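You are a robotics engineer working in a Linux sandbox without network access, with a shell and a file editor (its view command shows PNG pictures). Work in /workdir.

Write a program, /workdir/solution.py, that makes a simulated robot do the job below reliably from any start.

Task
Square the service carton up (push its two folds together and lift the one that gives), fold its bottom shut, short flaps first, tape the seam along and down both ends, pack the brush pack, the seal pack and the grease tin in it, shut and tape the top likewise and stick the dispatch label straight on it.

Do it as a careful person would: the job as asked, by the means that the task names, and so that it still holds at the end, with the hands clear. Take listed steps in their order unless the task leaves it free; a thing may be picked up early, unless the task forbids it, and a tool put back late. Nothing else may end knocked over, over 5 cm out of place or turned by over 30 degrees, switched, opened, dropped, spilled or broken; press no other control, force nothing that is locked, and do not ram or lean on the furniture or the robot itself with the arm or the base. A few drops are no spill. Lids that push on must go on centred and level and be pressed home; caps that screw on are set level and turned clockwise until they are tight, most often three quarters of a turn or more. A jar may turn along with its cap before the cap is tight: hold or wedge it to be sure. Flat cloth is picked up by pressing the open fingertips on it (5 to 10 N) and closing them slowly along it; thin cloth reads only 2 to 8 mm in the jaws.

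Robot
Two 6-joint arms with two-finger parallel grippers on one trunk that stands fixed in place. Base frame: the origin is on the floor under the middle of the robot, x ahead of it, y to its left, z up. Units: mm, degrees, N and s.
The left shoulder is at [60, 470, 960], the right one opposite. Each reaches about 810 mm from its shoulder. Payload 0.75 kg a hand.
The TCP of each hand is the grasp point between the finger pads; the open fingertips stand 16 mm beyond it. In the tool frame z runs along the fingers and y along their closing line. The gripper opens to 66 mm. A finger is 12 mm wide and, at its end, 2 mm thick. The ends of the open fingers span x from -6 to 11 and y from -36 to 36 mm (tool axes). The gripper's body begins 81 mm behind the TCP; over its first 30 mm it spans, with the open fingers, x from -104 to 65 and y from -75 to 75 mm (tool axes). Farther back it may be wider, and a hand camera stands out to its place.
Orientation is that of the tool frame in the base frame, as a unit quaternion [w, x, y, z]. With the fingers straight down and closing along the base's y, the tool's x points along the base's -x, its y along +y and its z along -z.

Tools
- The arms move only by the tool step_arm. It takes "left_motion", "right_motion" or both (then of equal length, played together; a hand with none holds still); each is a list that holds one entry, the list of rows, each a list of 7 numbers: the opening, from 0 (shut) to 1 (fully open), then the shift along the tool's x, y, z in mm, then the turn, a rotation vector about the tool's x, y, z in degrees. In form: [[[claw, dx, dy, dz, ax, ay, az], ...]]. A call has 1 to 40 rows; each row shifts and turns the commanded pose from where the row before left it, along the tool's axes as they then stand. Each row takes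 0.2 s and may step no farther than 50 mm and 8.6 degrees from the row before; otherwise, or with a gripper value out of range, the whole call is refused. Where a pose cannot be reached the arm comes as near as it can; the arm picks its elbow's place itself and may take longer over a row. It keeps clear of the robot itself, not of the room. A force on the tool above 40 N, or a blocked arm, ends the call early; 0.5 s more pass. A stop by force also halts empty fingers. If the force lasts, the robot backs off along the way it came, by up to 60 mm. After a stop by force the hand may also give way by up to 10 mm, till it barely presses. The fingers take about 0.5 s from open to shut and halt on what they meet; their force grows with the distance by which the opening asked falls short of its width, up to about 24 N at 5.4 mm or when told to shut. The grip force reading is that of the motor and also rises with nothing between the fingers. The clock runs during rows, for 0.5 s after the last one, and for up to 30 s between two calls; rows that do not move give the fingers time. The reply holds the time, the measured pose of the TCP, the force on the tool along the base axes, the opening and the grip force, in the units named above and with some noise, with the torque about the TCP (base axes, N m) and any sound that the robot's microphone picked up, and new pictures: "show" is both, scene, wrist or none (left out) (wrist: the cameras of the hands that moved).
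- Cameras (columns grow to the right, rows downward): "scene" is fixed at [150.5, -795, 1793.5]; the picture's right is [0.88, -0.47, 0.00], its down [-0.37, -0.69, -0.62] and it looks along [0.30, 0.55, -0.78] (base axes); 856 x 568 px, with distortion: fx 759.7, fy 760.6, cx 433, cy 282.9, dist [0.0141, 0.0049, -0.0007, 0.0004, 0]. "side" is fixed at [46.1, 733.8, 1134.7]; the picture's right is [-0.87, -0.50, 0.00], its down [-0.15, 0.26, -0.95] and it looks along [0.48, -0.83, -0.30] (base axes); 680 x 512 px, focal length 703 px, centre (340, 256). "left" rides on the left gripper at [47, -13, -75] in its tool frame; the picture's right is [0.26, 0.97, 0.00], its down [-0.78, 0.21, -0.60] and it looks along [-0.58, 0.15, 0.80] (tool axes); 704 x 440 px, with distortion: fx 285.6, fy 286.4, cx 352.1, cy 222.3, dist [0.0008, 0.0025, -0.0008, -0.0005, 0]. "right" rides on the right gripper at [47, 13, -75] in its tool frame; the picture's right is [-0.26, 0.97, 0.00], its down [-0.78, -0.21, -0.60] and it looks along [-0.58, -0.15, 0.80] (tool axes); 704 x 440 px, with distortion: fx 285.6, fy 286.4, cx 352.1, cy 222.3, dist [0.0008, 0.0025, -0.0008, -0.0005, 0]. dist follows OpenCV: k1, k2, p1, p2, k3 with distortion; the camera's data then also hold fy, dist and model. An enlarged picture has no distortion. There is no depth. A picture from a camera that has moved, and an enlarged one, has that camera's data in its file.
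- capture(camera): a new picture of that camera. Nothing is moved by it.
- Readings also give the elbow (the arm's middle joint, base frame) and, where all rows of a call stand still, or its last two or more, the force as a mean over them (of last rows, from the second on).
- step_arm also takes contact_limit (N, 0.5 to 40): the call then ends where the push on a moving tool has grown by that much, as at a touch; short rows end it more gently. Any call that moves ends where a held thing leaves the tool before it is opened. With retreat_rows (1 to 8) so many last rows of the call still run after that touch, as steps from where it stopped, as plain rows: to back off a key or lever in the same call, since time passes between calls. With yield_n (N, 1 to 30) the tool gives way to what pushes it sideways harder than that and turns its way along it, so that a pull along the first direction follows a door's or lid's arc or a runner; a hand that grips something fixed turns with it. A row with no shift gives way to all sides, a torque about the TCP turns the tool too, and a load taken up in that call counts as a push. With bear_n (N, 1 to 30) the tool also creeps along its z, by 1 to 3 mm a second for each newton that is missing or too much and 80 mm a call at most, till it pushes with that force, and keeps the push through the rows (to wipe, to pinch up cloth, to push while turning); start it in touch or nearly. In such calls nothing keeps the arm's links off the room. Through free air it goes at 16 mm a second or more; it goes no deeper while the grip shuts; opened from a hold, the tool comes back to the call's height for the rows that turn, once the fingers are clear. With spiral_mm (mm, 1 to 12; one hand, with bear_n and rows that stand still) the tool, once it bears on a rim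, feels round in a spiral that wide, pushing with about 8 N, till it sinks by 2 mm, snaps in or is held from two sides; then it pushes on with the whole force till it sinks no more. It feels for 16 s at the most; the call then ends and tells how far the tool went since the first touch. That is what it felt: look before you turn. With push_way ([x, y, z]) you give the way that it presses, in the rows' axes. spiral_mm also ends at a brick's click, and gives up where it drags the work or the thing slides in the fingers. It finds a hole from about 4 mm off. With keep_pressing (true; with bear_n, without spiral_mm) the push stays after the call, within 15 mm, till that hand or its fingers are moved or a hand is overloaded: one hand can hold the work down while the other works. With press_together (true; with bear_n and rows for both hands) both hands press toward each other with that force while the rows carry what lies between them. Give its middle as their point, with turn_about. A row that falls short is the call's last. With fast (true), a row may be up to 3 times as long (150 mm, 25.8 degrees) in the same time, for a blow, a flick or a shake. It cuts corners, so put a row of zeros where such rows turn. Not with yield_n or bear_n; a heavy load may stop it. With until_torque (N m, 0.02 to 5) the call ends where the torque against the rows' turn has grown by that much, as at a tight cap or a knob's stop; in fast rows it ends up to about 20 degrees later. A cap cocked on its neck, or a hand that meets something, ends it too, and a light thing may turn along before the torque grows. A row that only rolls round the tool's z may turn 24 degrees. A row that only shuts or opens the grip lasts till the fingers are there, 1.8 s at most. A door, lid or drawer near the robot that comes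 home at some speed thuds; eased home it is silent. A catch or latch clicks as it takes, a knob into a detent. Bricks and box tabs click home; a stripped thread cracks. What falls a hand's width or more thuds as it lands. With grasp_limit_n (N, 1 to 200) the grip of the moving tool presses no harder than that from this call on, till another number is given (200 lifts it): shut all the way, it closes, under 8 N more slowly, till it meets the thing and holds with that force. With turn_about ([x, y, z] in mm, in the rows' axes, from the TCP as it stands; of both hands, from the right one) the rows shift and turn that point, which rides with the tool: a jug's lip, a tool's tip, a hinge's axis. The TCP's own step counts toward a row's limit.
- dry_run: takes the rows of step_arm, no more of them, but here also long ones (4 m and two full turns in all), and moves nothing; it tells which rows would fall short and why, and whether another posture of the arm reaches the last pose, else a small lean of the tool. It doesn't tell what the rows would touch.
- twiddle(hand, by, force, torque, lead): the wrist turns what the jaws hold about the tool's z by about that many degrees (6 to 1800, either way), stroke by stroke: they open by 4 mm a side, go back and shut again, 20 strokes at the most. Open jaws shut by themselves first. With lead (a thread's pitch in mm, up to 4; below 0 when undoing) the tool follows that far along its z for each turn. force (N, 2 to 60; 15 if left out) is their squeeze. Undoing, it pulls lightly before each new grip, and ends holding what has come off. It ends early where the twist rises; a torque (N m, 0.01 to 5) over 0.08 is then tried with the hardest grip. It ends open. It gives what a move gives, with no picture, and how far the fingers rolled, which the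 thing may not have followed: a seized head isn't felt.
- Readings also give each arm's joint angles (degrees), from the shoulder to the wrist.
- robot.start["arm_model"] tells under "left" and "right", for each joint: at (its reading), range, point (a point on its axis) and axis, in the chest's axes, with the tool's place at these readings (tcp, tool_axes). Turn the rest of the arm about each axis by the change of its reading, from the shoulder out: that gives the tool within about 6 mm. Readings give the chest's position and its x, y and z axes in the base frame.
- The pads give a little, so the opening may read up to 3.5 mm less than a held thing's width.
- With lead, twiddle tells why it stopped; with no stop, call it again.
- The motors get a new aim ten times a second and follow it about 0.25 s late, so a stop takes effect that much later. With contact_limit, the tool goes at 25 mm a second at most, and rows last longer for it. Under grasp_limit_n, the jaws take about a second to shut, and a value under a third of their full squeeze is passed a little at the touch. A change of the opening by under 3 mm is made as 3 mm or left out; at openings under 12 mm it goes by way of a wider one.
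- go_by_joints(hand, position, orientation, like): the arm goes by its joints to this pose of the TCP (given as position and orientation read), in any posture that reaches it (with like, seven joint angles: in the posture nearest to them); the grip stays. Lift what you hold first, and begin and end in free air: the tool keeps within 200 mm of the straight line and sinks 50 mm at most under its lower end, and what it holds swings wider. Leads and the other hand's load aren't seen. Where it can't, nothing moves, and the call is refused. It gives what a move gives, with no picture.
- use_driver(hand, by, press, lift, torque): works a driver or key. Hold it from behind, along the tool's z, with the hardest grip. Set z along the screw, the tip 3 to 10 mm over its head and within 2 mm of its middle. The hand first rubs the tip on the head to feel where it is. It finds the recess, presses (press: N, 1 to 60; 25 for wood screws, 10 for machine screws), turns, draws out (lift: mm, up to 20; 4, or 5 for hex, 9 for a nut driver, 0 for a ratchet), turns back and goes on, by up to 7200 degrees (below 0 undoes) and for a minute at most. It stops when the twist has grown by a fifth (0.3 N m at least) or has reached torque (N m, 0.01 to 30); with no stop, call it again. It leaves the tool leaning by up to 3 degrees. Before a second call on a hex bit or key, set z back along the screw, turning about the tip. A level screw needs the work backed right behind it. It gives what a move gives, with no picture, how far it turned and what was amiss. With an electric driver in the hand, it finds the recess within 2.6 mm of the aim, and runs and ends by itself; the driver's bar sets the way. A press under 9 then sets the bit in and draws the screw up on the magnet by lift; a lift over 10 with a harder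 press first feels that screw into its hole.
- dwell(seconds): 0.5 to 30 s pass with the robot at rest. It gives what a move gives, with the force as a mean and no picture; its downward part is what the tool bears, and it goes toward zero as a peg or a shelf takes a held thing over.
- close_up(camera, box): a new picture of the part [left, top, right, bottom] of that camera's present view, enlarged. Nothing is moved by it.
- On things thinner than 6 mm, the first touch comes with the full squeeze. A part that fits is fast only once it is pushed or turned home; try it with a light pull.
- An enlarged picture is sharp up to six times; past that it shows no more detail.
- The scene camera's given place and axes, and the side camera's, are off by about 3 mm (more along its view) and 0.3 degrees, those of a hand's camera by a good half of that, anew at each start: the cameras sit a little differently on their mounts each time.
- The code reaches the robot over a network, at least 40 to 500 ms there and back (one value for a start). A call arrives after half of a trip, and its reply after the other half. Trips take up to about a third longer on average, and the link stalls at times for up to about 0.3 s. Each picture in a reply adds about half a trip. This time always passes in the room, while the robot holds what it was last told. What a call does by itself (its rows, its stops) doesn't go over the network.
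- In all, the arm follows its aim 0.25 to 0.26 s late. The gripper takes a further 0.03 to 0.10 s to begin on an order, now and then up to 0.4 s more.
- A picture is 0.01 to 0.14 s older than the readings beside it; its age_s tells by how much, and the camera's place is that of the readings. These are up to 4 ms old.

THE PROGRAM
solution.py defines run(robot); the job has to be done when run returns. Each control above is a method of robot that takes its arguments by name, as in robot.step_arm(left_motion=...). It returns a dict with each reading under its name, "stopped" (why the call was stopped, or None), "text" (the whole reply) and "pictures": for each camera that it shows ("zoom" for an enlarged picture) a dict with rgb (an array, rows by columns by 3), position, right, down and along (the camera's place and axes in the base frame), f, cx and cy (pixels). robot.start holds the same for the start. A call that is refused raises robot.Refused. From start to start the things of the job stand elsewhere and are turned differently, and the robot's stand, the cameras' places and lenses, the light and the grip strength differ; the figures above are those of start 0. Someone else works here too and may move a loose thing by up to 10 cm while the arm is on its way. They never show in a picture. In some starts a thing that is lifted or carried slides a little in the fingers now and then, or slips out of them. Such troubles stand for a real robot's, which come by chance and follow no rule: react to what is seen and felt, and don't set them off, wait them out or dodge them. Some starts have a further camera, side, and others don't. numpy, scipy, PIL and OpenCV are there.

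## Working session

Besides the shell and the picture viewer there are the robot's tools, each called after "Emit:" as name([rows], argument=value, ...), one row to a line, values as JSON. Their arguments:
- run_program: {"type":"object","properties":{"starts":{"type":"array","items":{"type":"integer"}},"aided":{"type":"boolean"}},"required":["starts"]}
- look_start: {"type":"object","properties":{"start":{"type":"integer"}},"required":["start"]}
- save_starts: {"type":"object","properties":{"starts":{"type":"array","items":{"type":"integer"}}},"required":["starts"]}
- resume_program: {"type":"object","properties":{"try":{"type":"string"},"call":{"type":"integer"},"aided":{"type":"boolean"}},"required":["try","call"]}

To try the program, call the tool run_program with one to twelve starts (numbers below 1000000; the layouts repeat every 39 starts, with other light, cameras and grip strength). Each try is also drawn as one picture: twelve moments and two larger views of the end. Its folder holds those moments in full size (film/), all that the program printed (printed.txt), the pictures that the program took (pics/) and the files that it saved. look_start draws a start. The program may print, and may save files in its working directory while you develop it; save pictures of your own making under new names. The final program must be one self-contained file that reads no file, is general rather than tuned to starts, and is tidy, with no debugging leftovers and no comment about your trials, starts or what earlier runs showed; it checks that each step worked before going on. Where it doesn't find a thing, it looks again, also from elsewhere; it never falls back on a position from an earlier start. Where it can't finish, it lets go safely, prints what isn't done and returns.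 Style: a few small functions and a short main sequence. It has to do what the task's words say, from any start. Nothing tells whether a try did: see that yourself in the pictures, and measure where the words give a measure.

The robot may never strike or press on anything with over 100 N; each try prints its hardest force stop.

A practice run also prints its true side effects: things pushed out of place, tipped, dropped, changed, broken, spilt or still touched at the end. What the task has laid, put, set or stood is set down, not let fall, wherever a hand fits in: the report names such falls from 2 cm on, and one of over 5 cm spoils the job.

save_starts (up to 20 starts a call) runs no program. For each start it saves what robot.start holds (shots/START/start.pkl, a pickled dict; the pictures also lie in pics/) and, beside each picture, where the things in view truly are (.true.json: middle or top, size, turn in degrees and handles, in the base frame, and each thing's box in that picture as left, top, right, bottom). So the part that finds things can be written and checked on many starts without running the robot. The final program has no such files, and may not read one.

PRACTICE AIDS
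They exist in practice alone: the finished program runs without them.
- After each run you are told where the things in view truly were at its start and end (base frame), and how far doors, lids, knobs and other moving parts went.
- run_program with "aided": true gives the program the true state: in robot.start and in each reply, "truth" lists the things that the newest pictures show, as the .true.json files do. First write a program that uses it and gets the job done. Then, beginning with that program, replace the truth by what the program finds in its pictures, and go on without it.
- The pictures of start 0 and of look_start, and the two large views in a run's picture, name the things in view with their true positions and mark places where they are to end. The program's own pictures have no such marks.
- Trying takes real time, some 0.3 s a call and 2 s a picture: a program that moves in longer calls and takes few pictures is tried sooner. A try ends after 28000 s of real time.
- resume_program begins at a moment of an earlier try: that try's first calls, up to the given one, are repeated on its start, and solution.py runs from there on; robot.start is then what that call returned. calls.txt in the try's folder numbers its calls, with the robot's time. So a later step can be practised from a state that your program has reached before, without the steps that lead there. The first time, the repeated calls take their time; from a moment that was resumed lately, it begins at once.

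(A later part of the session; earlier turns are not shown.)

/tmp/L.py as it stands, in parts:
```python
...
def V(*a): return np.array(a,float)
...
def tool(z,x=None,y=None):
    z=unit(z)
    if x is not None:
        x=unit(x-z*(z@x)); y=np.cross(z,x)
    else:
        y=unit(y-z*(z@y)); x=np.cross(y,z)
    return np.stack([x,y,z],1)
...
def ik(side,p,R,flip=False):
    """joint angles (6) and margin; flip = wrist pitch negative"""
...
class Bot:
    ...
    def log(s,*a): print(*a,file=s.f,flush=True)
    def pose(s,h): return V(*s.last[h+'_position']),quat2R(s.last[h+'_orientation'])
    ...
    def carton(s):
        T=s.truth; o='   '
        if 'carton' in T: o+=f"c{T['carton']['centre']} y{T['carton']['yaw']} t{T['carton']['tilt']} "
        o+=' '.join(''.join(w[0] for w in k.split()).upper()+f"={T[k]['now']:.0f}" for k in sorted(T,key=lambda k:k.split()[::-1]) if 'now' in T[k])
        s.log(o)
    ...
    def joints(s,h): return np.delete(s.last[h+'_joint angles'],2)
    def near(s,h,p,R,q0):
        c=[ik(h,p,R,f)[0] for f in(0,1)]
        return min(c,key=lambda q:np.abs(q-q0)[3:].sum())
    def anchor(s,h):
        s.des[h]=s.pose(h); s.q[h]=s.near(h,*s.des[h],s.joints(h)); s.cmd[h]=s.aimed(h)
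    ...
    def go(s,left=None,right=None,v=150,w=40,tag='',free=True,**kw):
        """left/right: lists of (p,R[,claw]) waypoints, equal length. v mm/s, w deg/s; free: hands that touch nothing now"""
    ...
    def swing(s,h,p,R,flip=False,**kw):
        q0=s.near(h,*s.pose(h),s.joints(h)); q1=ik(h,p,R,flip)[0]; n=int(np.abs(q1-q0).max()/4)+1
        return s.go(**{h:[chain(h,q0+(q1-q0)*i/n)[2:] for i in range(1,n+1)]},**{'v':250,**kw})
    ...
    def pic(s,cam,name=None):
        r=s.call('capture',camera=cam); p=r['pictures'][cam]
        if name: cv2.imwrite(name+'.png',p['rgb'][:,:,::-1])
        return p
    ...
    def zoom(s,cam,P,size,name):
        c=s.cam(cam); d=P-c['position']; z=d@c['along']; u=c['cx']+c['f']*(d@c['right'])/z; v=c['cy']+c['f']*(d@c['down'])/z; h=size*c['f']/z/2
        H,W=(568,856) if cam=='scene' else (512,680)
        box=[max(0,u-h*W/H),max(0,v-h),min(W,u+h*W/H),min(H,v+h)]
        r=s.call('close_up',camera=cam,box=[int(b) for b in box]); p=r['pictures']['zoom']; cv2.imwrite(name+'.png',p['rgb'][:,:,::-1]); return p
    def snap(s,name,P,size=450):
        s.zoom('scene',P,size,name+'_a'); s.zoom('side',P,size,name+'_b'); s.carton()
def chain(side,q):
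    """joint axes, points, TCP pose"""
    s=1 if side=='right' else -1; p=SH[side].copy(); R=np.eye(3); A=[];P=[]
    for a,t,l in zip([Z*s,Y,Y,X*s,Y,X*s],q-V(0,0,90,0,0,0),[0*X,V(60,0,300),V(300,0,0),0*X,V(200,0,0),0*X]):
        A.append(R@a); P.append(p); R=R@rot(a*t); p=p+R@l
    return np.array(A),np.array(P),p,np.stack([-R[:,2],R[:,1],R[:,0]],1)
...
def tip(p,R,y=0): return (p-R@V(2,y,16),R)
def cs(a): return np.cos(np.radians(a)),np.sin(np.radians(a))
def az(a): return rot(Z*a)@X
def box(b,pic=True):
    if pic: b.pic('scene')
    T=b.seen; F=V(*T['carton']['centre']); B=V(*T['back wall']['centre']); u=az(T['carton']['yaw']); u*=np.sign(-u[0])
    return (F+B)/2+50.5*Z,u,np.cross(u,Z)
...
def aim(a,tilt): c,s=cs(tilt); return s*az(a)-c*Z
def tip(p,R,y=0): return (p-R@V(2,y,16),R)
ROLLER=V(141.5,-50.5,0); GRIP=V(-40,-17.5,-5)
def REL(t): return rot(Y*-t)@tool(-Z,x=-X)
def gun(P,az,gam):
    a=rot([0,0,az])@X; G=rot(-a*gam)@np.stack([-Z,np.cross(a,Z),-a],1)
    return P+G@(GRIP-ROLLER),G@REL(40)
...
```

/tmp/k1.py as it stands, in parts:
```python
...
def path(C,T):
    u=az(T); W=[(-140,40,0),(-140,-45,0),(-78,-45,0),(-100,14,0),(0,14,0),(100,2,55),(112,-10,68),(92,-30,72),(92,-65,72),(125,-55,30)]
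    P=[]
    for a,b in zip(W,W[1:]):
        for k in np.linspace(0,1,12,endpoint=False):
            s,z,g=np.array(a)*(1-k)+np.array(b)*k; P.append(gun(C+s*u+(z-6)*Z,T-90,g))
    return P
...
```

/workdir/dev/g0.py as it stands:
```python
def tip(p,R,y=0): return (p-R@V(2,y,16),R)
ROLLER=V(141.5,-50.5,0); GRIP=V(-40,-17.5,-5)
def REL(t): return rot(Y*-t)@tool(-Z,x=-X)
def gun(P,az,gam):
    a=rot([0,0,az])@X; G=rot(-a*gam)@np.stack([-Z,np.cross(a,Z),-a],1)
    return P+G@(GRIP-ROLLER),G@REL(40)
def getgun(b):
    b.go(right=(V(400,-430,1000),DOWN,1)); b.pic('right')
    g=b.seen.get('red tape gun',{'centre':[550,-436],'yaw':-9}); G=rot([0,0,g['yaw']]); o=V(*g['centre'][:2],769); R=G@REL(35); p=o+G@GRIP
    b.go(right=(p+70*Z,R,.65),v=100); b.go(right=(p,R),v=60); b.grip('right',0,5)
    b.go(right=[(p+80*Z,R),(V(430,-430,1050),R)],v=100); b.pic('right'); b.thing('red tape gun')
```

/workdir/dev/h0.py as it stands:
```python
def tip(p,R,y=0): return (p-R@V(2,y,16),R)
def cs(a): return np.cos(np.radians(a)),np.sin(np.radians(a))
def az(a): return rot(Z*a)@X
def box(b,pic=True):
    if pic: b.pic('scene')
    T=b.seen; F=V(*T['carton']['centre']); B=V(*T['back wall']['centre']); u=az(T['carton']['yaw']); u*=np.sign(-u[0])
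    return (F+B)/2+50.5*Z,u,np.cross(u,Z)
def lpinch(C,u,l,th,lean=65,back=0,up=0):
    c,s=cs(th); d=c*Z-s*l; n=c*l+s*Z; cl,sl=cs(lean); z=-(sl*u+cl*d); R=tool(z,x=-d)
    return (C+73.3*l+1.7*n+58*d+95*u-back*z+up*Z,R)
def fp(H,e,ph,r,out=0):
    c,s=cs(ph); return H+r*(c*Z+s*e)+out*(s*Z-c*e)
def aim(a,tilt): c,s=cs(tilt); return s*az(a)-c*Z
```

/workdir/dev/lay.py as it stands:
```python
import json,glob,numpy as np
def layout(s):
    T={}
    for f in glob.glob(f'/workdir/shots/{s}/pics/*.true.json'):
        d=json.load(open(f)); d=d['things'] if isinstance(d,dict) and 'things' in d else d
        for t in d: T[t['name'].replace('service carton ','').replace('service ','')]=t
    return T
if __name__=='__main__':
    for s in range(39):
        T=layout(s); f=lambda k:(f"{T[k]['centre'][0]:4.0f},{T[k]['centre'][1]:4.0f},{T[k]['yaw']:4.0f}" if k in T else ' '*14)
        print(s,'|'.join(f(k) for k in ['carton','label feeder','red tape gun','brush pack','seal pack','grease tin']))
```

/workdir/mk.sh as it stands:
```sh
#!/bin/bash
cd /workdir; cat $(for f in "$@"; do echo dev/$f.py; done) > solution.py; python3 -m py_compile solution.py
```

```bash
cd /workdir; for f in e5 e6 e9 e12 e13 t5; do echo "## $f"; cat dev/$f.py; done; cat /tmp/k1.py; python3 dev/lay.py | head -45
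```

```text
## e5
def tip(p,R,y=0): return (p-R@V(2,y,16),R)
def run(robot):
    b=Bot(robot); c=b.truth['carton']; u=rot([0,0,c['yaw']])@X; n=np.cross(Z,u); o=V(*c['centre'][:2],0)-110*u-25*n
    def RL(t): return tool(rot(n*-t)@-Z,x=-n)
    def RR(t): return tool(rot(n*t)@-Z,x=-n)
    def L(s,z,t): return (*tip(o+s*u+z*Z,RL(t)),0)
    def Rr(s,z,t): return (*tip(o+s*u+z*Z,RR(t)),0)
    def st():
        T=b.truth; b.log('    ',T['carton']['centre'],T['carton']['tilt'],[T[k]['now'] for k in T if 'wall' in k]); return max(b.truth[k]['now']%176 for k in b.truth if k in('left wall','right wall'))
    M=o+185*u+780*Z; TL=33
    b.go(left=L(-20,860,15)); b.go(left=L(-20,756,15),v=100); b.go(left=L(-20,728,15),v=25,contact_limit=10)
    z=b.pose('left')[0][2]-L(0,0,15)[0][2]; b.go(left=L(30,z,15),v=40,free=False); b.go(left=L(15,770,TL),v=40,free=False)
    c=b.truth['carton']; u=rot([0,0,c['yaw']])@X; n=np.cross(Z,u); o=V(*c['centre'][:2],0)-110*u-25*n; st()
    b.go(right=Rr(395,860,33))
    b.go(left=L(-20,756,TL),right=Rr(395,756,33),v=100)
    b.go(left=L(-20,728,TL),v=25,contact_limit=10)
    b.go(right=Rr(395,728,33),v=25,contact_limit=10)
    zl=b.pose('left')[0][2]-L(0,0,TL)[0][2]; zr=b.pose('right')[0][2]-Rr(0,0,33)[0][2]
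    b.log(zl,zr)
    t,z=33,8
    b.go(left=L(-20,zl-1,TL),right=Rr(395,zr+z,t),v=40)
    b.go(left=L(12,zl-1,TL),right=Rr(358,zr+z,t),v=25,free=False); st()
    b.go(left=L(14,zl-1,TL),right=Rr(356,zr+z+20,t),v=25,free=False); st()
    def arc(th,d,t):
        a=np.radians(th); ph=np.arctan2(150*np.sin(a),220+150*np.cos(a)) if th<76 else np.radians(70)
        return Rr(220+150*np.cos(a)-d*np.cos(ph)+3*np.sin(a),zr+2+150*np.sin(a)-d*np.sin(ph),t)
    P=[(20,7,30),(30,5,25),(45,4,20),(60,4,12),(75,4,5)]
    b.go(left=[L(d,zl-1,TL+th*.1) for th,d,t in P],right=[arc(*p) for p in P],v=50,free=False); st()
    def fork(th,w,t,ds,dz):
        a=np.radians(th); R=RR(t); P=o+(220+150*np.cos(a)+3*np.sin(a)+ds)*u+(zr+5+150*np.sin(a)+dz)*Z
        return (P-R@V(2,w/2+2,16),R,w/66)
    w=30
    b.go(right=[fork(75,w*k/4,5+28*k/4,-2,-4) for k in(1,2,3,4)],v=25,w=15,free=False,tag='open'); st(); b.snap('a',o+250*u+860*Z,200)
    b.go(right=[fork(75,w,33,-2,6),fork(75,w,33,-26,6)],v=25,free=False,tag='over'); st(); b.snap('b',o+250*u+860*Z,200)
    b.go(right=fork(75,w,33,-26,-4),v=25,free=False,tag='press'); st()
    b.go(left=[L(-15,zl+15,TL+7),L(-70,zl+90,TL),L(-130,zl+220,TL)],v=100,free=False); st()
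    for th in (90,105,120,135): b.go(right=fork(th,w,33,-26,-4),v=40,free=False,tag=str(th)); st()
    b.snap('s',M,480)
    b.go(right=[fork(th,w,33,-26,-3) for th in(120,105,90)],v=40,free=False); st()
    b.go(right=fork(90,w,33,-26,40),v=40,free=False); st()
    b.call('dwell',seconds=5); st()
    b.call('dwell',seconds=20); st()
    b.snap('t',M,480)
## e6
def tip(p,R,y=0): return (p-R@V(2,y,16),R)
def run(robot):
    b=Bot(robot); b.pic('scene'); T=b.seen; c=T['carton']; u=rot([0,0,c['yaw']])@X; n=np.cross(Z,u)
    F=V(*T['back bottom flap']['centre']); B0=np.stack([u,n,Z],1); C=F+88*n-76*Z
    R=rot(u*-25)@tool(rot(Z*25)@n,x=SX*u); p=F-13*n+23*Z
    b.go(right=(b.pose('right')[0]+V(-60,-60,110),b.pose('right')[1],.6))
    q=p-23*Z-5*n; b.swing('right',q-45*n+150*Z,R); b.go(right=(q-45*n,R)); b.go(right=[(q,R),(p,R)],v=60); b.grip('right',0,5); b.carton()
    def hand(c,ph,yaw):
        M=rot(Z*yaw)@rot(u*-ph); k=ph/90; return c+M@(p+k*(F-18*n-p)-C),M@rot(u*25*k)@R
    G=V(400,-220,0); P=[]
    for ph in range(10,91,10):
        a=np.radians(ph); q=C+(G-C)*ph/90; q[2]=742+126*np.sin(a)+75*np.cos(a)+25*ph/90; P.append(hand(q,ph,0))
    b.go(right=P[:4],v=100,w=25); b.carton(); b.snap('a',G+850*Z,500)
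    b.go(right=P[4:],v=100,w=25); b.carton(); b.snap('b',G+850*Z,500)
    Y_=165-c['yaw']-360
    b.go(right=[hand(G+893*Z,90,Y_*k/8) for k in range(1,9)],v=100,w=30); b.carton()
    b.go(right=hand(G+867*Z,90,Y_),v=30); b.carton(); b.grip('right',.4,3); p2,R2=b.pose('right'); b.go(right=(p2+90*Z,R2)); b.snap('c',G+850*Z,500)
SX=1
## e9
def tip(p,R,y=0): return (p-R@V(2,y,16),R)
def run(robot):
    b=Bot(robot); b.claw['right']=0
    def flap(name,m,hold=0):
        b.pic('scene'); T=b.seen; W=V(*T[name+' wall']['centre']); O=V(*T[{'left':'right','right':'left'}[name]+' wall']['centre']); a=unit(T[name+' bottom flap']['axis']); e=np.cross(a,Z); e*=np.sign(e@(O-W)); H=W+46.5*Z+1.5*e; k=np.cross(Z,e)
        s=a*np.sign(-a[1]); ph0=T[name+' bottom flap']['now']
        def P(ph,off=0):
            t=np.interp(ph,[0,60,110],[35,35,0]); l=.33*(1-t/35); R=rot(k*t)@tool(-Z*np.cos(l)-s*np.sin(l),x=s)
            q=rot(k*ph)@(75*Z-4*e)-rot(k*59)@Z*np.interp(ph,[0,59],[10,18]) if ph<59 else rot(k*ph)@(np.interp(ph,[60,120,160],[57,57,57])*Z-4*e)
            return (*tip(H+q+off*Z-s*18*(1-t/35),R),0)
        b.go(right=(b.pose('right')[0]*V(1,1,0)+1090*Z,b.pose('right')[1],0)); b.go(right=[P(ph0,80),P(ph0,15)],v=120)
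        b.go(right=[P(p) for p in np.arange(ph0,m+1,8)],v=30,tag=f'{name}{m}'); b.carton()
        for i in range(hold//30): b.call('dwell',seconds=30)
        b.carton()
        b.go(right=[P(p,6) for p in np.arange(m,m-50,-10)]+[P(m-50,70)],v=60,free=False); b.carton()
    flap('right',148,30); flap('right',148,60); flap('right',148,120); b.call('dwell',seconds=30); b.carton(); flap('left',148,120); b.call('dwell',seconds=30); b.carton(); b.go(right=(b.pose('right')[0]+100*Z,b.pose('right')[1]))
## e12
def run(robot):
    b=Bot(robot); b.claw['right']=0; C,u,l=box(b); b.log(C,u)
    b.go(right=(b.pose('right')[0]*V(1,1,0)+1100*Z-80*Y,b.pose('right')[1],1))
    b.claw['left']=.6
    b.swing('left',*lpinch(C,u,l,0,back=50,up=60)); b.go(left=lpinch(C,u,l,0,back=45),v=80); b.go(left=lpinch(C,u,l,0),v=50); b.grip('left',0,5); b.carton()
    C1=V(400,-150,C[2]); u1=az(165); l1=np.cross(u1,Z)
    b.go(left=lpinch(C1,u1,l1,0,up=2),v=50,free=False); C,u,l=box(b); b.carton(); b.log(C,u)
    R=tool(-Z,x=l)
    P=lambda z:tip(C-38*l+z*Z,R)
    b.swing('right',*P(130)); b.go(right=P(25),v=80)
    for z in(-12,-24,-35): b.go(right=P(z),v=30,free=z==-12,tag=f'wedge{z}'); b.carton()
    b.snap('w',C,300)
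    for a0,a1 in((0,15),(15,30),(30,45)): b.go(left=[lpinch(C1,u1,l1,p,up=-3*min(1,p/15)) for p in np.linspace(a0,a1,4)],v=25,free=False,tag=f'L{a1}'); b.carton()
    b.snap('x',C,300)
    b.go(right=(*P(-20),.6),free=False); b.go(right=P(140),v=100,free=False); b.carton(); b.snap('y',C,300)
## e13
def run(robot):
    b=Bot(robot); b.claw['right']=0; b.claw['left']=0; C,u,l=box(b); b.log(C,u)
    def P(ph,off=0,F=0):
        R=rot(np.cross(Z,l)*np.interp(ph,[0,45,90],[20,10,-15]))@tool(-Z,x=u)
        return (*tip(fp(C-73.3*l+5*u,l,ph,np.interp(ph,[0,45,90],[62,62,55]),np.interp(ph,[0,45,70],[22,8,3]))+off*(Z-.3*l),R),0,-F*Z)
    b.go(right=P(0,70),v=120,w=60); b.go(right=P(0,0),v=80); b.carton()
    b.go(right=[P(p,0,min(12,p/7)) for p in np.linspace(0,91,12)],v=40); b.carton()
    b.grip('left',.4,3); p,R0=b.pose('left'); b.go(left=(p+50*u+20*Z,R0)); b.carton()
    C,u,l=box(b); a=np.degrees(np.arctan2(-u[1],-u[0])); RL=tool(aim(a-25,48),x=-Z); sg=np.sign(RL[:,1]@l)
    L=lambda ph,off=0,F=0:(fp(C+73.3*l+40*u,-l,ph,50,4)+off*(Z+.5*l)-RL@V(2,sg*34,16),RL,1,F*(fp(0*Z,-l,ph,0,-1)))
    b.go(left=[(p+50*u+100*Z,R0,1),L(15,60)],v=100); b.go(left=L(15,0),v=60); b.carton()
    b.snap('b',C,300)
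    for a0,a1 in((15,50),(50,90)): b.go(left=[L(p,0,p/12) for p in np.linspace(a0,a1,5)],v=40,free=a0==15,tag=f'L{a1}'); b.carton()
    b.go(left=L(90,0,18),free=False); b.carton()
    b.go(right=P(90,100),free=False); b.snap('c',C,300)
    getgun(b)
## t5
def run(robot):
    b=Bot(robot); b.claw['right']=0; b.push['left']=-18*Z; b.anchor('left'); C,u,l=box(b); A=np.degrees(np.arctan2(u[1],u[0]))-90
    G=lambda s,z,g=0,F=0*Z:(*gun(C+s*u+(z-6)*Z,A,g),0,F)
    def st():
        b.pic('side'); t=b.truth.get('red tape gun'); p,R=b.pose('right')
        if t:
            c=V(*t['centre']); h=V(*t['handles'][0]); g=np.degrees(np.arctan2((h-c)@u,(h-c)[2]))-11.2; c_,s_=cs(g)
            b.log('     gun gam',round(g),'roller',V((c-C)@u-141.5*s_+50.5*c_,(c-C)@l,(c-C)[2]-141.5*c_-50.5*s_),'M',b.last['right_moment'])
    b.swing('right',*gun(V(500,-380,980),A,0),v=120); b.go(right=G(-145,40),v=100); b.go(right=G(-140,-40),v=60); b.go(right=G(-130,-40),v=30); st()
    b.go(right=G(-78,-40),v=25,free=False); st()
    b.go(right=[G(-78,10),G(-78,15,0,-6*Z),G(-70,14,0,-9*Z)],v=25,free=False); st(); b.zoom('side',C-80*u,160,'a')
    b.go(right=G(-25,14,0,-10*Z),v=30,free=False); b.zoom('side',C-80*u,160,'b')
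    p,R=b.pose('left'); RL=tool(aim(-70,42),x=-Z); L=lambda z,F=0:(*tip(C+62*l+10*u+z*Z,RL),0,-F*Z)
    b.go(left=[(p,R),(p+45*Z,R),(p+45*Z+70*l,R,0),L(30)],v=80,free=False); b.carton(); b.go(left=[L(3),L(3,18)],v=40); b.carton()
    b.go(right=[G(-25+125*k,14-12*k,55*k,-(10-6*k)*Z) for k in np.linspace(0,1,8)],v=40,w=20,free=False); st(); b.snap('d',C+80*u,260)
    b.go(right=[G(112,-2,62),G(112,-10,68),G(100,-22,72),G(92,-30,72)],v=25,w=15,free=False); st(); b.snap('e',C+110*u,260)
    b.go(right=G(92,-65,72),v=25,free=False); st(); b.snap('f',C+110*u,260)
import sys; sys.path.insert(0,'/tmp')
from L import *
np.set_printoptions(precision=0)
def path(C,T):
    u=az(T); W=[(-140,40,0),(-140,-45,0),(-78,-45,0),(-100,14,0),(0,14,0),(100,2,55),(112,-10,68),(92,-30,72),(92,-65,72),(125,-55,30)]
    P=[]
    for a,b in zip(W,W[1:]):
        for k in np.linspace(0,1,12,endpoint=False):
            s,z,g=np.array(a)*(1-k)+np.array(b)*k; P.append(gun(C+s*u+(z-6)*Z,T-90,g))
    return P
def track(P,f):
    q=ik('right',*P[0],f)[0]; Q=[q]
    for p in P[1:]:
        c=[ik('right',*p,g)[0] for g in(0,1)]; c=[q+(x-q+180)%360-180 for x in c]; q=min(c,key=lambda x:np.abs(x-q).sum()); Q.append(q)
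    return np.array(Q)
if __name__=='__main__':
  for zz in(917,845):
    for Cx,Cy in((400,-170),(400,-250),(360,-200)):
        for T in(120,135,150,165,180,195):
            P=path(V(Cx,Cy,zz),T); o=f'{zz} {Cx},{Cy} T{T} d{max(ik("right",*p)[1] for p in P):.0f} '
            for f in(0,1):
                Q=track(P,f); m=np.minimum(Q-LO,HI-Q).min(0); o+=f'| m{m.min():.0f}(j{m.argmin()}) J5 {Q[:,3].min():.0f}..{Q[:,3].max():.0f} J6 {Q[:,4].min():.0f}..{Q[:,4].max():.0f} J7 {Q[:,5].min():.0f}..{Q[:,5].max():.0f} '
            print(o)
0  490, -75, -90| 566, 150, -90|              | 547, 288, 131| 437, 189,-103| 390,  94, -34
1  435, -66,-100| 551, 217, -91|              | 335, 120,  16| 433, 399,-142| 553, 334,  23
2  354,-275, -97|              | 447,-612, -12| 306, 189,  71| 288,  50, 180| 302, -99,-169
3  480,-162, -79| 569,  93, -70|              | 378,  35, -43| 435, 185,  82| 547, 266,  74
4  490,-175, -90| 566,  50, -90|              | 395,  10,  -6| 395,  95,   7| 386, 198,  -5
5  455,-137, -63| 546,  99, -81|              | 425, 149,-113| 520, 226, 100| 500, 329,  67
6  426,-293,-101|              |              | 390, 146,  69| 292,-101, 168| 292,  79,-111
7  460,-196, -98| 478,  80, -81|              | 350,  64,-108| 416, 264, 115| 592, 222, 180
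8               | 581, -28, -84|              | 385, -53, -69| 403,  71,-115| 517, 129, 125
9  437,-236, -63| 571, -25, -91|              | 292, -99, -89| 436,  50,-124| 416, 160, 142
10  484,-246, -96| 495,  45, -60|              | 341, -29,   4| 326,  68,  -7| 335, 145,  80
11  490,-125, -90| 566, 100, -90|              | 395,  60,  -6| 361, 140,  71| 362, 260,  18
12               |              |              | 336,  43,  26| 483, 193,  78| 386, 166,-111
13  412,-256, -75| 598, -20,-111|              | 445, -44,  57| 606, 123,-166| 468,  61, 131
14               |              |              | 550, 151,  87| 434, 122,-134| 400, -35, -47
15  495,-100,-103| 589, 155, -83|              | 362, 147, -49| 409, 282,  -6| 364, 364,-124
16  490,-175, -90| 566,  50, -90|              | 433,   1, -93| 498, 192, -44| 408, 209, 148
17  440,-125, -90| 516, 100, -90|              | 303,  32, -78| 403, 181,  15| 303, 224, -46
18  444,-225, -98| 538,  60, -98|              | 327, -26,  61| 353, 134, 116| 516, 195,-123
19  409,-250, -69| 462,  -6, -84|              | 409, 125,  74| 322,  97, 176| 482, 248, -86
20  484,-120,-110| 622,  96,-102|              | 410, 250, -95| 442, 102, 127| 489, 282, -77
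21  401,-198, -94| 518,  88,-110|              | 335,  25,  84| 298, 150,  -2| 403, 251, 136
22  433,-195,-102|              |              | 377,  53,-129| 319, 177, 153| 470, 257, 161
23  436,-185, -99| 472,  23, -98|              | 357, 152,  13| 336, 295,  58| 555, 202, 141
24  341, -97,-102| 442, 138,-108|              | 293, 130,-103| 423, 265,   0| 454, 364, -72
25  440,-175, -90| 516,  50, -90|              | 419, 259,-136| 394,  10,  10| 521, 164, 105
26  432,-187, -95|              |              | 596, 182, 134| 463, 134, -48| 430,  17, -18
27  460,-240, -61|              |              | 408, -65, -16| 373,  60, 151| 398, 201,  18
28  461,-168, -60| 590,  66, -87|              | 469,  47,-105| 556, 233,-166| 426, 234,-128
29  460,-236, -80| 572, -17, -98|              | 356,   1,  23| 320, 146,-124| 462, 184, -98
30               | 608,  95, -94|              | 454,  67, 150| 477, 187,   5| 456, 291, 162
31  438,-176, -82| 444,  99, -82|              | 317,  49,   1| 314, 159,-126| 422, 261, -79
32  496,-150, -97| 533, 132, -87|              | 404,  49, -12| 395, 209, -70| 547, 284, 129
33  440,-225, -90| 516,   0, -90|              | 419, 194,-172| 297, 142, -98| 467, 108,  23
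34  513,-198,-124| 544,  95,-101|              | 405,  55,  36| 370, 175, -69| 494, 222, -80
35  417,-114, -88| 516, 100, -90|              | 497, 232,-100| 366, 116, -73| 346, 231, 120
36  380,-224, -65| 486,  94, -99|              | 374, -37,  -7| 332,  88, 139| 341, 264,-160
37  402,-241,-102| 476,  53, -78|              | 336, -70, -12| 316,  51,  14| 402, 195, -55
38  440,-125, -90| 516, 100, -90|              | 425, 316, -18| 294, 198,   2| 410, 221,-177
```

View /workdir/start0/pics/000_scene.png

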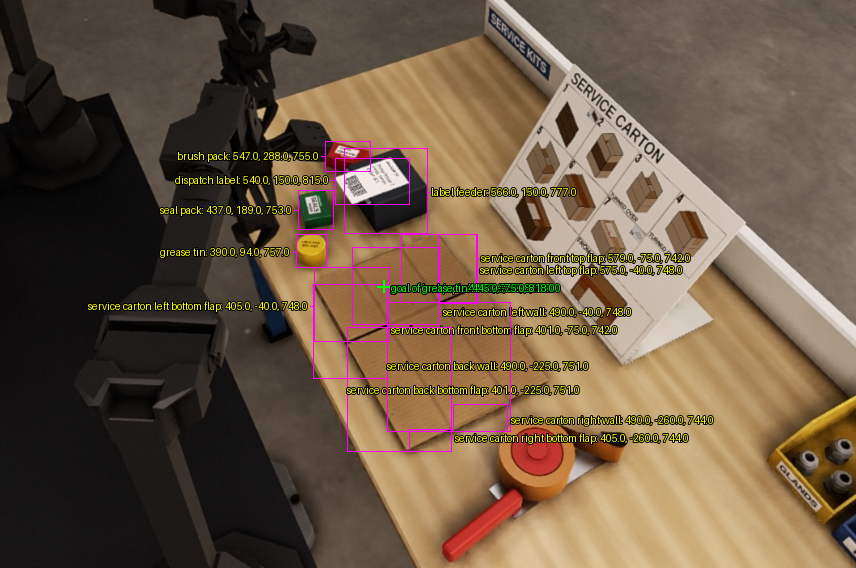

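```bash
cd /workdir; cat dev/lib0.py dev/h0.py dev/g0.py > /tmp/L.py; cat > /tmp/k2.py <<'E'
import sys; sys.path.insert(0,'/tmp')
from L import *
for C,T in((V(393,-168,917),165),(V(400,-200,917),180),(V(400,-200,845),180),(V(400,-200,845),195)):
    print(C,T); u=az(T)
    for g in(0,15,30,45,60,72):
        print(g,' | '.join('%4.0f %4.0f %4.0f %4.0f %4.0f %4.0f'%tuple(ik('right',*gun(C+s*u+(12 if abs(s)<115 else -45)*Z,T-90,g))[0]) for s in(-122,-50,30,100,122)))
E
python3 /tmp/k2.py
```

```text
[ 393. -168.  917.] 165
0   15   21   76   48   63  105 |   20    8   84   45   62  113 |   28   -4   99   43   55  117 |   37  -13  108   39   49  126 |   41  -13  120   44   38  119
15   21    8   96   48   45   93 |   28   -4   99   38   46  109 |   39  -14  110   30   39  122 |   53  -21  116   14   35  143 |   57  -20  126   11   23  147
30   29   -2  112   52   25   80 |   39  -13  113   25   27  113 |   54  -21  120   -4   25  148 |   71  -24  122  -31   30 -179 |   76  -21  131  -53   25 -153
45   39   -6  127  119    6    5 |   52  -18  126  -36   12  167 |   71  -22  129  -64   26 -159 |   88  -21  128  -69   41 -147 |   93  -15  135  -82   42 -126
60   49   -4  138 -159   26  -82 |   65  -16  137 -111   26 -124 |   85  -16  137  -95   43 -131 |  100  -12  133  -87   56 -131 |  105   -3  136  -92   60 -116
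72   56    5  143 -155   49  -89 |   73   -9  143 -125   45 -113 |   92   -7  141 -107   58 -121 |  107   -2  135  -95   68 -124 |  110   10  135  -97   71 -111
[ 400. -200.  917.] 180
0   14   32   58   49   79   99 |   16   16   73   49   79  102 |   20    1   93   49   73  100 |   24  -11  106   49   68  102 |   26  -13  119   53   60   94
15   16   15   85   52   61   81 |   20    1   94   49   63   88 |   25  -13  109   47   58   91 |   32  -25  119   44   54   99 |   36  -27  131   49   44   92
30   20    3  107   61   44   60 |   25  -12  112   52   46   74 |   34  -26  124   45   40   85 |   47  -37  131   30   35  106 |   53  -38  143   31   23  106
45   25   -5  125   87   31   24 |   32  -22  129   64   27   53 |   47  -36  139   38   18   85 |   70  -44  143  -28   21  158 |   80  -42  153  -69   19 -155
60   30   -6  140  134   32  -33 |   41  -26  145  127   15  -19 |   65  -39  152 -113   11 -129 |   96  -42  154  -86   39 -145 |  106  -31  161 -100   49 -119
72   34    1  149  158   50  -65 |   49  -22  155  176   31  -73 |   78  -32  161 -132   37 -112 |  110  -30  160 -102   59 -126 |  119  -11  164 -105   70 -103
[ 400. -200.  845.] 180
0   14   34   69   52   71   89 |   16   17   85   51   70   91 |   20    3  104   53   64   89 |   24   -8  118   54   60   90 |   26   -7  128   61   52   79
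15   16   19   94   58   54   69 |   20    3  104   55   54   76 |   25  -10  120   56   49   78 |   32  -22  131   53   44   84 |   36  -20  141   66   35   70
30   20    9  114   75   39   41 |   25   -8  122   66   38   56 |   34  -22  135   63   31   64 |   47  -34  143   48   23   86 |   53  -30  153   83   12   52
45   25    4  131  111   33   -5 |   32  -15  139   98   24   15 |   47  -29  149  105   11   17 |   70  -38  155  -83   10 -145 |   80  -29  163 -130   24  -91
60   30    8  144  148   46  -51 |   41  -14  153  157   32  -50 |   65  -25  161 -159   29  -81 |   96  -28  163 -113   43 -110 |  106   -7  167 -121   60  -84
72   34   20  149  162   68  -73 |   49   -2  160  177   56  -75 |   78   -8  167 -149   61  -86 |  110   -7  166 -116   69  -95 |  119   18  164 -113   79  -74
[ 400. -200.  845.] 195
0   18   45   49   50   86   89 |   18   26   71   50   83   86 |   19   10   95   51   78   81 |   19   -2  111   52   75   78 |   20   -2  122   56   68   68
15   18   27   82   55   67   65 |   19   10   95   54   68   68 |   19   -4  113   56   65   65 |   21  -17  127   56   64   66 |   21  -16  138   62   58   54
30   19   15  105   68   53   39 |   19   -2  116   64   55   46 |   21  -17  131   65   54   46 |   23  -32  142   62   54   52 |   24  -30  153   72   48   37
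45   19    9  124   91   47    3 |   21  -11  134   83   46   16 |   23  -27  148   82   45   20 |   29  -46  158   74   42   34 |   32  -42  169   93   37   11
60   20   11  138  118   54  -38 |   22  -11  150  112   48  -26 |   27  -29  164  113   43  -22 |   43  -56  173  104   25   -1 |   60  -34  183  168   42  -60
72   21   21  145  132   69  -65 |   24   -2  159  131   63  -59 |   31  -15  174  141   62  -63 |   76  -39  184 -166   44  -84 |  124   52  183 -119  109  -29
```

```bash
cd /workdir
cat > dev/g3.py <<'E'
def pivot(b,h,pt,P,p1,R1,flip,n=30):
    """joint-space turn to (p1,R1) while the tool point pt stays at P"""
    q0=b.near(h,*b.pose(h),b.joints(h)); q1=ik(h,p1,R1,flip)[0]; W=[]
    for k in np.linspace(0,1,n+1)[1:]:
        q=q0+(q1-q0)*k
        for i in range(8):
            A,O,p,R=chain(h,q); c=p+R@pt; q[:3]+=np.degrees(np.linalg.solve(np.cross(A,c-O)[:3].T,P-c))
        W.append(chain(h,q)[2:])
    b.log('pivot',q0,q1); return W
RP=REL(40).T@(ROLLER-GRIP)
E
cat > dev/t6.py <<'E'
def run(robot):
    b=Bot(robot); b.claw['right']=0; b.push['left']=-18*Z; b.anchor('left'); C,u,l=box(b); A=np.degrees(np.arctan2(u[1],u[0]))-90
    G=lambda s,z,g=0,F=0*Z:(*gun(C+s*u+(z-6)*Z,A,g),0,F)
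    def st():
        b.pic('side'); t=b.truth.get('red tape gun'); p,R=b.pose('right')
        if t:
            c=V(*t['centre']); h=V(*t['handles'][0]); g=np.degrees(np.arctan2((h-c)@u,(h-c)[2]))-11.2; c_,s_=cs(g)
            b.log('     gun gam',round(g),'roller',V((c-C)@u-141.5*s_+50.5*c_,(c-C)@l,(c-C)[2]-141.5*c_-50.5*s_),'q',b.joints('right'))
    b.swing('right',*gun(V(500,-380,980),A,0),v=120); b.go(right=G(-145,40),v=100); b.go(right=G(-140,-40),v=60); b.go(right=G(-130,-40),v=30); st()
    b.go(right=G(-76,-40),v=25,free=False); st()
    b.go(right=[G(-76,-4)],v=25,free=False); st()
    b.go(right=[G(-100,6),G(-106,12),G(-100,14,0,-8*Z)],v=25,free=False); st(); b.zoom('side',C-80*u,160,'a')
    b.go(right=G(-25,14,0,-10*Z),v=30,free=False); b.zoom('side',C-80*u,160,'b')
    p,R=b.pose('left'); RL=tool(aim(-70,42),x=-Z); L=lambda z,F=0:(*tip(C+62*l+10*u+z*Z,RL),0,-F*Z)
    b.go(left=[(p,R),(p+45*Z,R),(p+45*Z+70*l,R,0),L(30)],v=80,free=False); b.carton(); b.go(left=[L(3),L(3,18)],v=40); b.carton()
    b.go(right=G(104,14,0,-10*Z),v=40,free=False); st()
    b.go(right=G(108,35,0),v=40,free=False); st(); b.snap('d',C+80*u,260)
    P=C+108*u+29*Z
    b.go(right=pivot(b,'right',RP,P,*gun(P,A,66),True),v=200); st(); b.snap('e',C+110*u,260)
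E
./mk.sh lib0 h0 g0 g3 t6
```

```text
(no output)
```

Emit:
resume_program(try="043_start1", call=191, aided=true)

```text
start 1: the program ran to its end; ended at 779 s after 29 calls; force stops 0; side effects: sk carton front bottom is still touched; sk gun is still touched; picture: runs/049_start1/film.png
truly, at the start (base frame, mm): service carton middle [435.0, -66.0, 742.0], turned -100.0 degrees; brush pack middle [335.0, 120.0, 755.0], turned 16.0 degrees; service carton inside top [391.0, -59.0, 818.0], turned -100.0 degrees; seal pack middle [433.0, 399.0, 753.0], turned -142.0 degrees; grease tin middle [553.0, 334.0, 757.0], turned 23.0 degrees; dispatch label middle [525.0, 218.0, 815.0], turned -91.0 degrees; label feeder middle [551.0, 217.0, 777.0], turned -91.0 degrees; service carton front bottom flap middle [348.0, -51.0, 742.0], turned to 0.0 degrees (shut 90.0, open 0.0); service carton back bottom flap middle [322.0, -199.0, 751.0], turned to 0.0 degrees (shut 90.0, open 0.0); service carton left bottom flap middle [358.0, -17.0, 748.0], turned to 0.0 degrees (shut 90.0, open 0.0); service carton back wall middle [410.0, -214.0, 751.0], turned to 178.0 degrees (shut 90.0, open 0.0); service carton left wall middle [441.0, -32.0, 748.0], turned to 2.0 degrees (shut 90.0, open 0.0); service carton right bottom flap middle [320.0, -234.0, 744.0], turned to -0.0 degrees (shut 90.0, open 0.0); service carton right wall middle [404.0, -249.0, 744.0], turned to 2.0 degrees (shut 90.0, open 0.0); service carton front top flap middle [523.0, -81.0, 742.0], turned to 0.0 degrees (shut 90.0, open 0.0); service carton left top flap middle [525.0, -46.0, 748.0], turned to 0.0 degrees (shut 90.0, open 0.0)
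truly, at the end (base frame, mm): service carton middle [417.0, -93.0, 866.0], turned 165.0 degrees; brush pack middle [335.0, 120.0, 755.0], turned 16.0 degrees; service carton inside top [396.0, -167.0, 911.0], turned 165.0 degrees; seal pack middle [433.0, 399.0, 753.0], turned -142.0 degrees; grease tin middle [553.0, 334.0, 757.0], turned 23.0 degrees; dispatch label middle [525.0, 218.0, 815.0], turned -91.0 degrees; service carton front bottom flap middle [407.0, -129.0, 917.0], turned to 90.3 degrees (shut 90.0, open 0.0); red tape gun middle [260.0, -199.0, 1083.0], turned 24.0 degrees; service carton right bottom flap middle [322.0, -148.0, 913.0], turned to 90.0 degrees (shut 90.0, open 0.0); service carton back bottom flap middle [381.0, -203.0, 917.0], turned to 90.3 degrees (shut 90.0, open 0.0); service carton left bottom flap middle [465.0, -184.0, 913.0], turned to 90.0 degrees (shut 90.0, open 0.0); service carton right wall middle [286.0, -137.0, 866.0], turned to 87.9 degrees (shut 90.0, open 0.0); service carton back wall middle [371.0, -239.0, 866.0], turned to 92.1 degrees (shut 90.0, open 0.0); service carton left wall middle [502.0, -195.0, 866.0], turned to 87.9 degrees (shut 90.0, open 0.0); service carton front top flap middle [416.0, -93.0, 778.0], turned to 1.3 degrees (shut 90.0, open 0.0); service carton right top flap middle [286.0, -137.0, 782.0], turned to 0.0 degrees (shut 90.0, open 0.0)
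truly, parts that move: service carton front bottom flap turns from 90 (shut) to 0 (open) degrees: 0 at the start, 0 to 90.3 on the way, 90.3 at the end; service carton back bottom flap turns from 90 (shut) to 0 (open) degrees: 0 at the start, 0 to 90.3 on the way, 90.3 at the end; service carton left bottom flap turns from 90 (shut) to 0 (open) degrees: 0 at the start, 0 to 90 on the way, 90 at the end; service carton back wall turns from 90 (shut) to 0 (open) degrees: 178 at the start, 92.1 to 178 on the way, 92.1 at the end; service carton left wall turns from 90 (shut) to 0 (open) degrees: 2 at the start, 2 to 87.9 on the way, 87.9 at the end; service carton right bottom flap turns from 90 (shut) to 0 (open) degrees: -0 at the start, -0 to 90 on the way, 90 at the end; service carton right wall turns from 90 (shut) to 0 (open) degrees: 2 at the start, 2 to 87.9 on the way, 87.9 at the end; service carton front top flap turns from 90 (shut) to 0 (open) degrees: 0 at the start, -0.6 to 1.3 on the way, 1.3 at the end
```

```bash
cd /workdir; ./l.sh 60 190; ./m.sh 3 520 'a.png' 'b.png' 'd_*' 'e_*'; cat m.sh l.sh
```

```text
runs/003_start0
(512, 680, 3) {'position': array([  46.1,  733.8, 1134.7]), 'right': array([-0.8657, -0.5006,  0.    ]), 'down': array([-0.1505,  0.2603, -0.9537]), 'along': array([ 0.4774, -0.8256, -0.3007]), 'f': 3416.3, 'cx': -145.7, 'cy': 358.0, 'age_s': 0.04}
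4.25 times; it has an f, cx and cy of its own dict_keys(['stopped', 'text', '4.25 times; it has an f, cx and cy of its own', 'truth', 'pictures'])
(512, 680, 3) {'position': array([  46.1,  733.8, 1134.7]), 'right': array([-0.8657, -0.5006,  0.    ]), 'down': array([-0.1505,  0.2603, -0.9537]), 'along': array([ 0.4774, -0.8256, -0.3007]), 'f': 2989.3, 'cx': 850.0, 'cy': -101.0, 'age_s': 0.046}
2.62 times; it has an f, cx and cy of its own dict_keys(['stopped', 'text', '2.62 times; it has an f, cx and cy of its own', 'truth', 'pictures'])
(512, 680, 3) {'position': array([  46.1,  733.8, 1134.7]), 'right': array([-0.8657, -0.5006,  0.    ]), 'down': array([-0.1505,  0.2603, -0.9537]), 'along': array([ 0.4774, -0.8256, -0.3007]), 'f': 1839.5, 'cx': 209.2, 'cy': 114.8, 'age_s': 0.028}
#!/bin/bash
# m.sh cols width names...  (montage from last run)
cd /workdir; d=${RUN:-$(ls -d runs/* | tail -1)}; c=$1; w=$2; shift 2; cd $d
python3 -c "
import sys; sys.path.insert(0,'/workdir/dev')
from vis import *
fs=[f for a in sys.argv[1:] for f in sorted(glob.glob(a+'.png'))]
ims=[]
for f in fs:
    i=cv2.imread(f); i=cv2.resize(i,($w,int(i.shape[0]*$w/i.shape[1])),interpolation=cv2.INTER_AREA); i=(255*(i/255.)**.75).astype(np.uint8); cv2.putText(i,f[:-4],(4,14),0,.5,(0,255,0)); ims.append(i)
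montage(ims,$c,$w)" "$@"
#!/bin/bash
# l.sh [n] [cols]  (P=1 keeps positions)
cd /workdir; d=$(ls -d runs/* | tail -${1:-1} | head -1); echo $d
if [ -z "$P" ]; then sed 's/ p\[[^]]*\]//g; s/ w0.0//g; s/stopped in row/row/; s/the force on the tool//; s/  */ /g' $d/log.txt; else sed 's/  */ /g' $d/log.txt; fi | cut -c1-${2:-150}; tail -5 $d/printed.txt | cut -c1-300sed: can't read runs/003_start0/log.txt: No such file or directory
```

View /tmp/m.png

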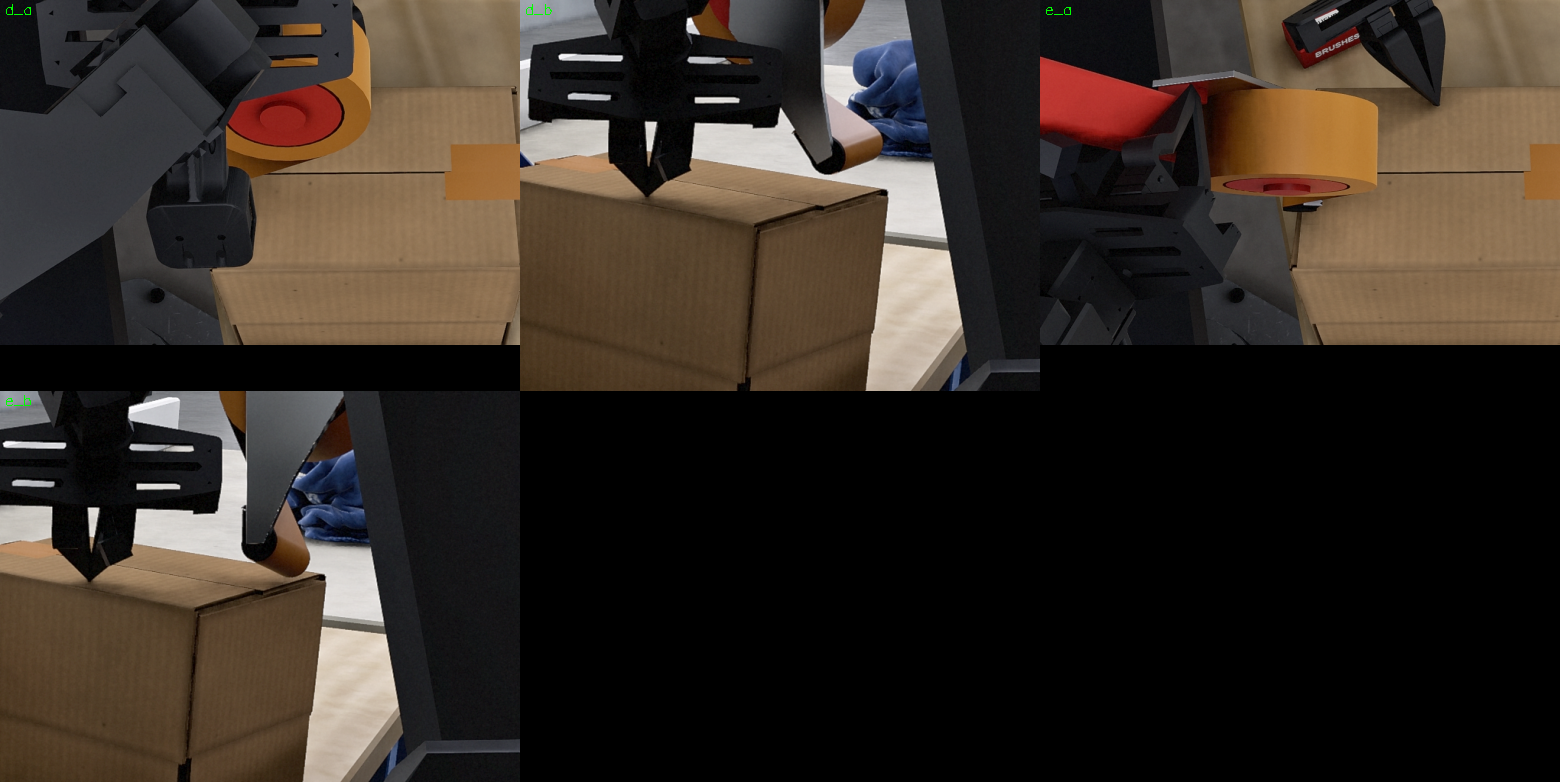

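```bash
cd /workdir; ./l.sh 1 200 | grep -v "^ c\["; ls runs/049_start1
```

```text
runs/049_start1
#2 t745 R e[-0.5 -3.5 10.8] r1.0 F[-10.8 2.4 -10.5] w22.0
#3 t747 R e[-0.1 5.2 -0.9] r0.7 F[-13. -2.7 -9.4] w22.0
#4 t749 R e[ 2. -0.9 -9.7] r1.1 F[13.3 3.6 -2.7] w22.0
#5 t751 R e[-0.2 0.4 1.4] r0.4 F[12.9 2. -2.6] w22.0
 gun gam -1 roller [-131.5 -2.1 -35.5] q [ 14.4 22.3 74.1 48.4 63.5 104.3]
#7 t754 R e[ 3.6 -4.4 4.9] r3.3 F[14.8 0.8 -3. ] w24.8
 >> heard: rip
 gun gam 12 roller [-123.4 -5.7 -36.5] q [ 17.8 12.6 87.8 48.6 56.9 101.2]
#9 t756 R e[ 1.5 -3.4 3.1] r3.5 F[ 4.9 -1.1 -9. ] w25.0
 gun gam 13 roller [-122.5 -5.3 -2.6] q [ 17.8 11.7 82.6 46.1 61.5 106. ]
#11 t759 R e[-1.6 -1.5 1. ] r0.5 F[9.9 1.6 4.9] w22.0
 >> heard: rip
 gun gam -1 roller [-97.8 -6.6 15.1] q [ 16.3 15.9 73.4 45. 67. 111.6]
#15 t763 R e[-3.9 -2.4 1.5] r0.5 F[9.3 2.1 5.4] w22.0
 >> heard: rip
#17 t767 L e[ -0.5 0.4 -15.8] r1.1 F[-7. 10.7 -0.4]
#18 t769 L e[ 1.1 0.9 -0.3] r0.5 F[ 6.4 -7. 21.8]
#19 t773 R e[-5.7 -2.5 3.1] r0.9 F[6.1 3. 6.7] w22.0
 >> heard: snap
 gun gam -1 roller [109.7 -8.3 15.1] q [ 38.6 -14.6 109.9 37.4 47.3 126.5]
#21 t775 R e[-6.8 -1.2 4.3] r1.7 F[ 1.5 0.5 -7.6] w22.0
 gun gam 0 roller [114.3 -8. 36.4] q [ 39.7 -15.3 106.3 34.4 50.2 130.3]
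pivot [ 39.7 -15.4 106.3 34.3 50.3 130.4] [105.2 -8.7 131.8 91.2 -63.3 48.6]
#26 t779 R e[ 81.6 -95.1 62.9] r46.7 F[2.3 4.2 1.3] w22.0 STOP right hand out of reach, approached as far as the arm can: row 13 (row 13: the arm can't take that pose from t
 gun gam 25 roller [106.8 -64. 16.9] q [ 57.9 -43.8 145.7 72.1 2.6 82.9]
a.png
b.png
calls.txt
d_a.png
d_b.png
e_a.png
e_b.png
film
film.png
log.txt
pics
printed.txt
solution.py
```

```bash
cd /workdir; tail -8 runs/049_start1/calls.txt | cut -c1-400; cat dev/t2.py | cut -c1-260; RUN=runs/045_start1; grep -v "^   c\[" $RUN/log.txt | sed 's/ p\[[^]]*\]//g; s/  */ /g' | cut -c1-140;  grep -v "^   c\[" runs/048_start1/log.txt | sed 's/ p\[[^]]*\]//g; s/  */ /g' | cut -c1-140; ./m.sh 2 600 a b
```

```text
213 774.8 s capture
214 775.0 s capture
215 775.1 s close_up
216 775.4 s close_up
217 778.7 s step_arm
218 778.8 s capture
219 779.0 s close_up
220 779.2 s close_up
def run(robot):
    b=Bot(robot); b.claw['right']=0; C,u,l=box(b); A=np.degrees(np.arctan2(u[1],u[0]))-90
    G=lambda s,z,g=0,F=0*Z:(*gun(C+s*u+z*Z,A,g),0,F)
    b.go(right=G(-100,30),v=60); b.go(right=G(-100,-10),v=25,contact_limit=6); z=b.pose('right')[0][2]-G(0,0)[0][2]; b.log(z)
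    b.go(right=G(-100,z,0,-12*Z),v=25,free=False);  b.zoom('side',C-80*u,120,'a')
    b.go(right=G(-60,z,0,-12*Z),v=25,free=False);  b.zoom('side',C-80*u,120,'b')
    b.go(right=G(-60,z,0,-22*Z),v=25,free=False); b.go(right=G(-25,z,0,-22*Z),v=25,free=False);  b.zoom('side',C-60*u,120,'c')
    b.go(right=G(-25,z+30),v=25,free=False);  b.zoom('side',C-60*u,160,'d')
#2 t761 R e[-5.1 -1.2 9.3] r0.4 F[-10.3 -2.2 -9.3] w22.1
#3 t764 R e[ 1.1 0.1 16.9] r1.2 F[-2.9 -0.3 -2.2] w22.1 STOP stopped in row 9 (right hand): the force on the tool changed by as much as was 
6.900000000000091
#4 t765 R e[ 0.4 -0. -2.4] r2.0 F[-3.4 -2.4 9.2] w22.0
#7 t768 R e[-1.2 -1.4 -1.9] r2.0 F[ 8.5 0.1 13.8] w22.0
 >> heard: rip, rip
#9 t769 R e[-2.8 -1.5 -2. ] r2.2 F[ 7.9 0.3 21.3] w22.0
#10 t771 R e[-2.7 -1.9 -2.5] r2.6 F[ 8.1 -0.1 20.6] w22.0
 >> heard: rip
#12 t773 R e[-1.3 0.7 -5.1] r1.5 F[-3. -1.1 -8.2] w22.0
#2 t745 R e[-0.5 -3.4 10.5] r1.0 F[-10.7 2.5 -10.4] w22.0
#3 t747 R e[ 0.3 4.6 -0.6] r0.5 F[-13.1 -2.8 -9.4] w22.0
#4 t749 R e[ 1.6 -0.9 -9.2] r1.0 F[13.2 3.4 -2.5] w22.0
#5 t751 R e[-0.1 1.8 1.9] r0.3 F[12. 2. -2.7] w22.0
 gun gam -1 roller [-130.1 -1.2 -34.1] M [0.07, 0.15, 0.12]
#7 t754 R e[ 4.6 -3.7 4.6] r3.0 F[14.9 0.9 -3.1] w24.8
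 >> heard: rip
 gun gam 11 roller [-123.3 -5.2 -37.2] M [-0.21, -0.65, 0.13]
#9 t757 R e[-1.6 -1.1 1. ] r0.6 F[9.8 0.8 5.9] w22.0
 >> heard: rip, snap, rip
 gun gam -1 roller [-68.2 -5.4 14.9] M [-0.08, 0.26, 0.09]
#13 t760 R e[-2.8 -0.6 1.2] r0.5 F[7.8 1.8 5.7] w22.0
 >> heard: rip
#15 t764 L e[ -0. 1. -15.8] r1.4 F[-7.9 10.5 -1.5] w0.0
#16 t767 L e[ 0.2 0.1 -0.4] r0.3 F[ 4.9 -4.3 22.6] w0.0
 !! limit right [ 66. -22.4 126.3 -38.2 23.6 -178. ]
#17 t773 R e[101. -30.2 48.9] r18.0 F[5.5 5.2 5.2] w22.9 STOP right hand out of reach, approached as far as the arm can: row 27 (row 27: joi
 gun gam 39 roller [31.2 -9. 13.1] M [0.03, -0.56, 0.13]
 !! limit right [ 66.6 -23.3 127. -42.4 23.7 -177. ]
#22 t774 R e[123. -37.5 124.2] r34.9 F[3.5 5.5 4.1] w23.0 STOP right hand out of reach, approached as far as the arm can: row 1 (row 1: join
 gun gam 40 roller [ 30.8 -10.5 13.9] M [0.05, -0.66, 0.16]
 !! limit right [ 66.3 -23.4 127.6 -42.6 23.1 -177.2]
#26 t776 R e[120.3 -36.9 157.3] r34.5 F[2. 4.9 8.5] w23.0 STOP right hand out of reach, approached as far as the arm can: row 1 (row 1: join
 gun gam 41 roller [ 31.1 -10.1 13.6] M [-0.24, -0.59, -0.05]
```

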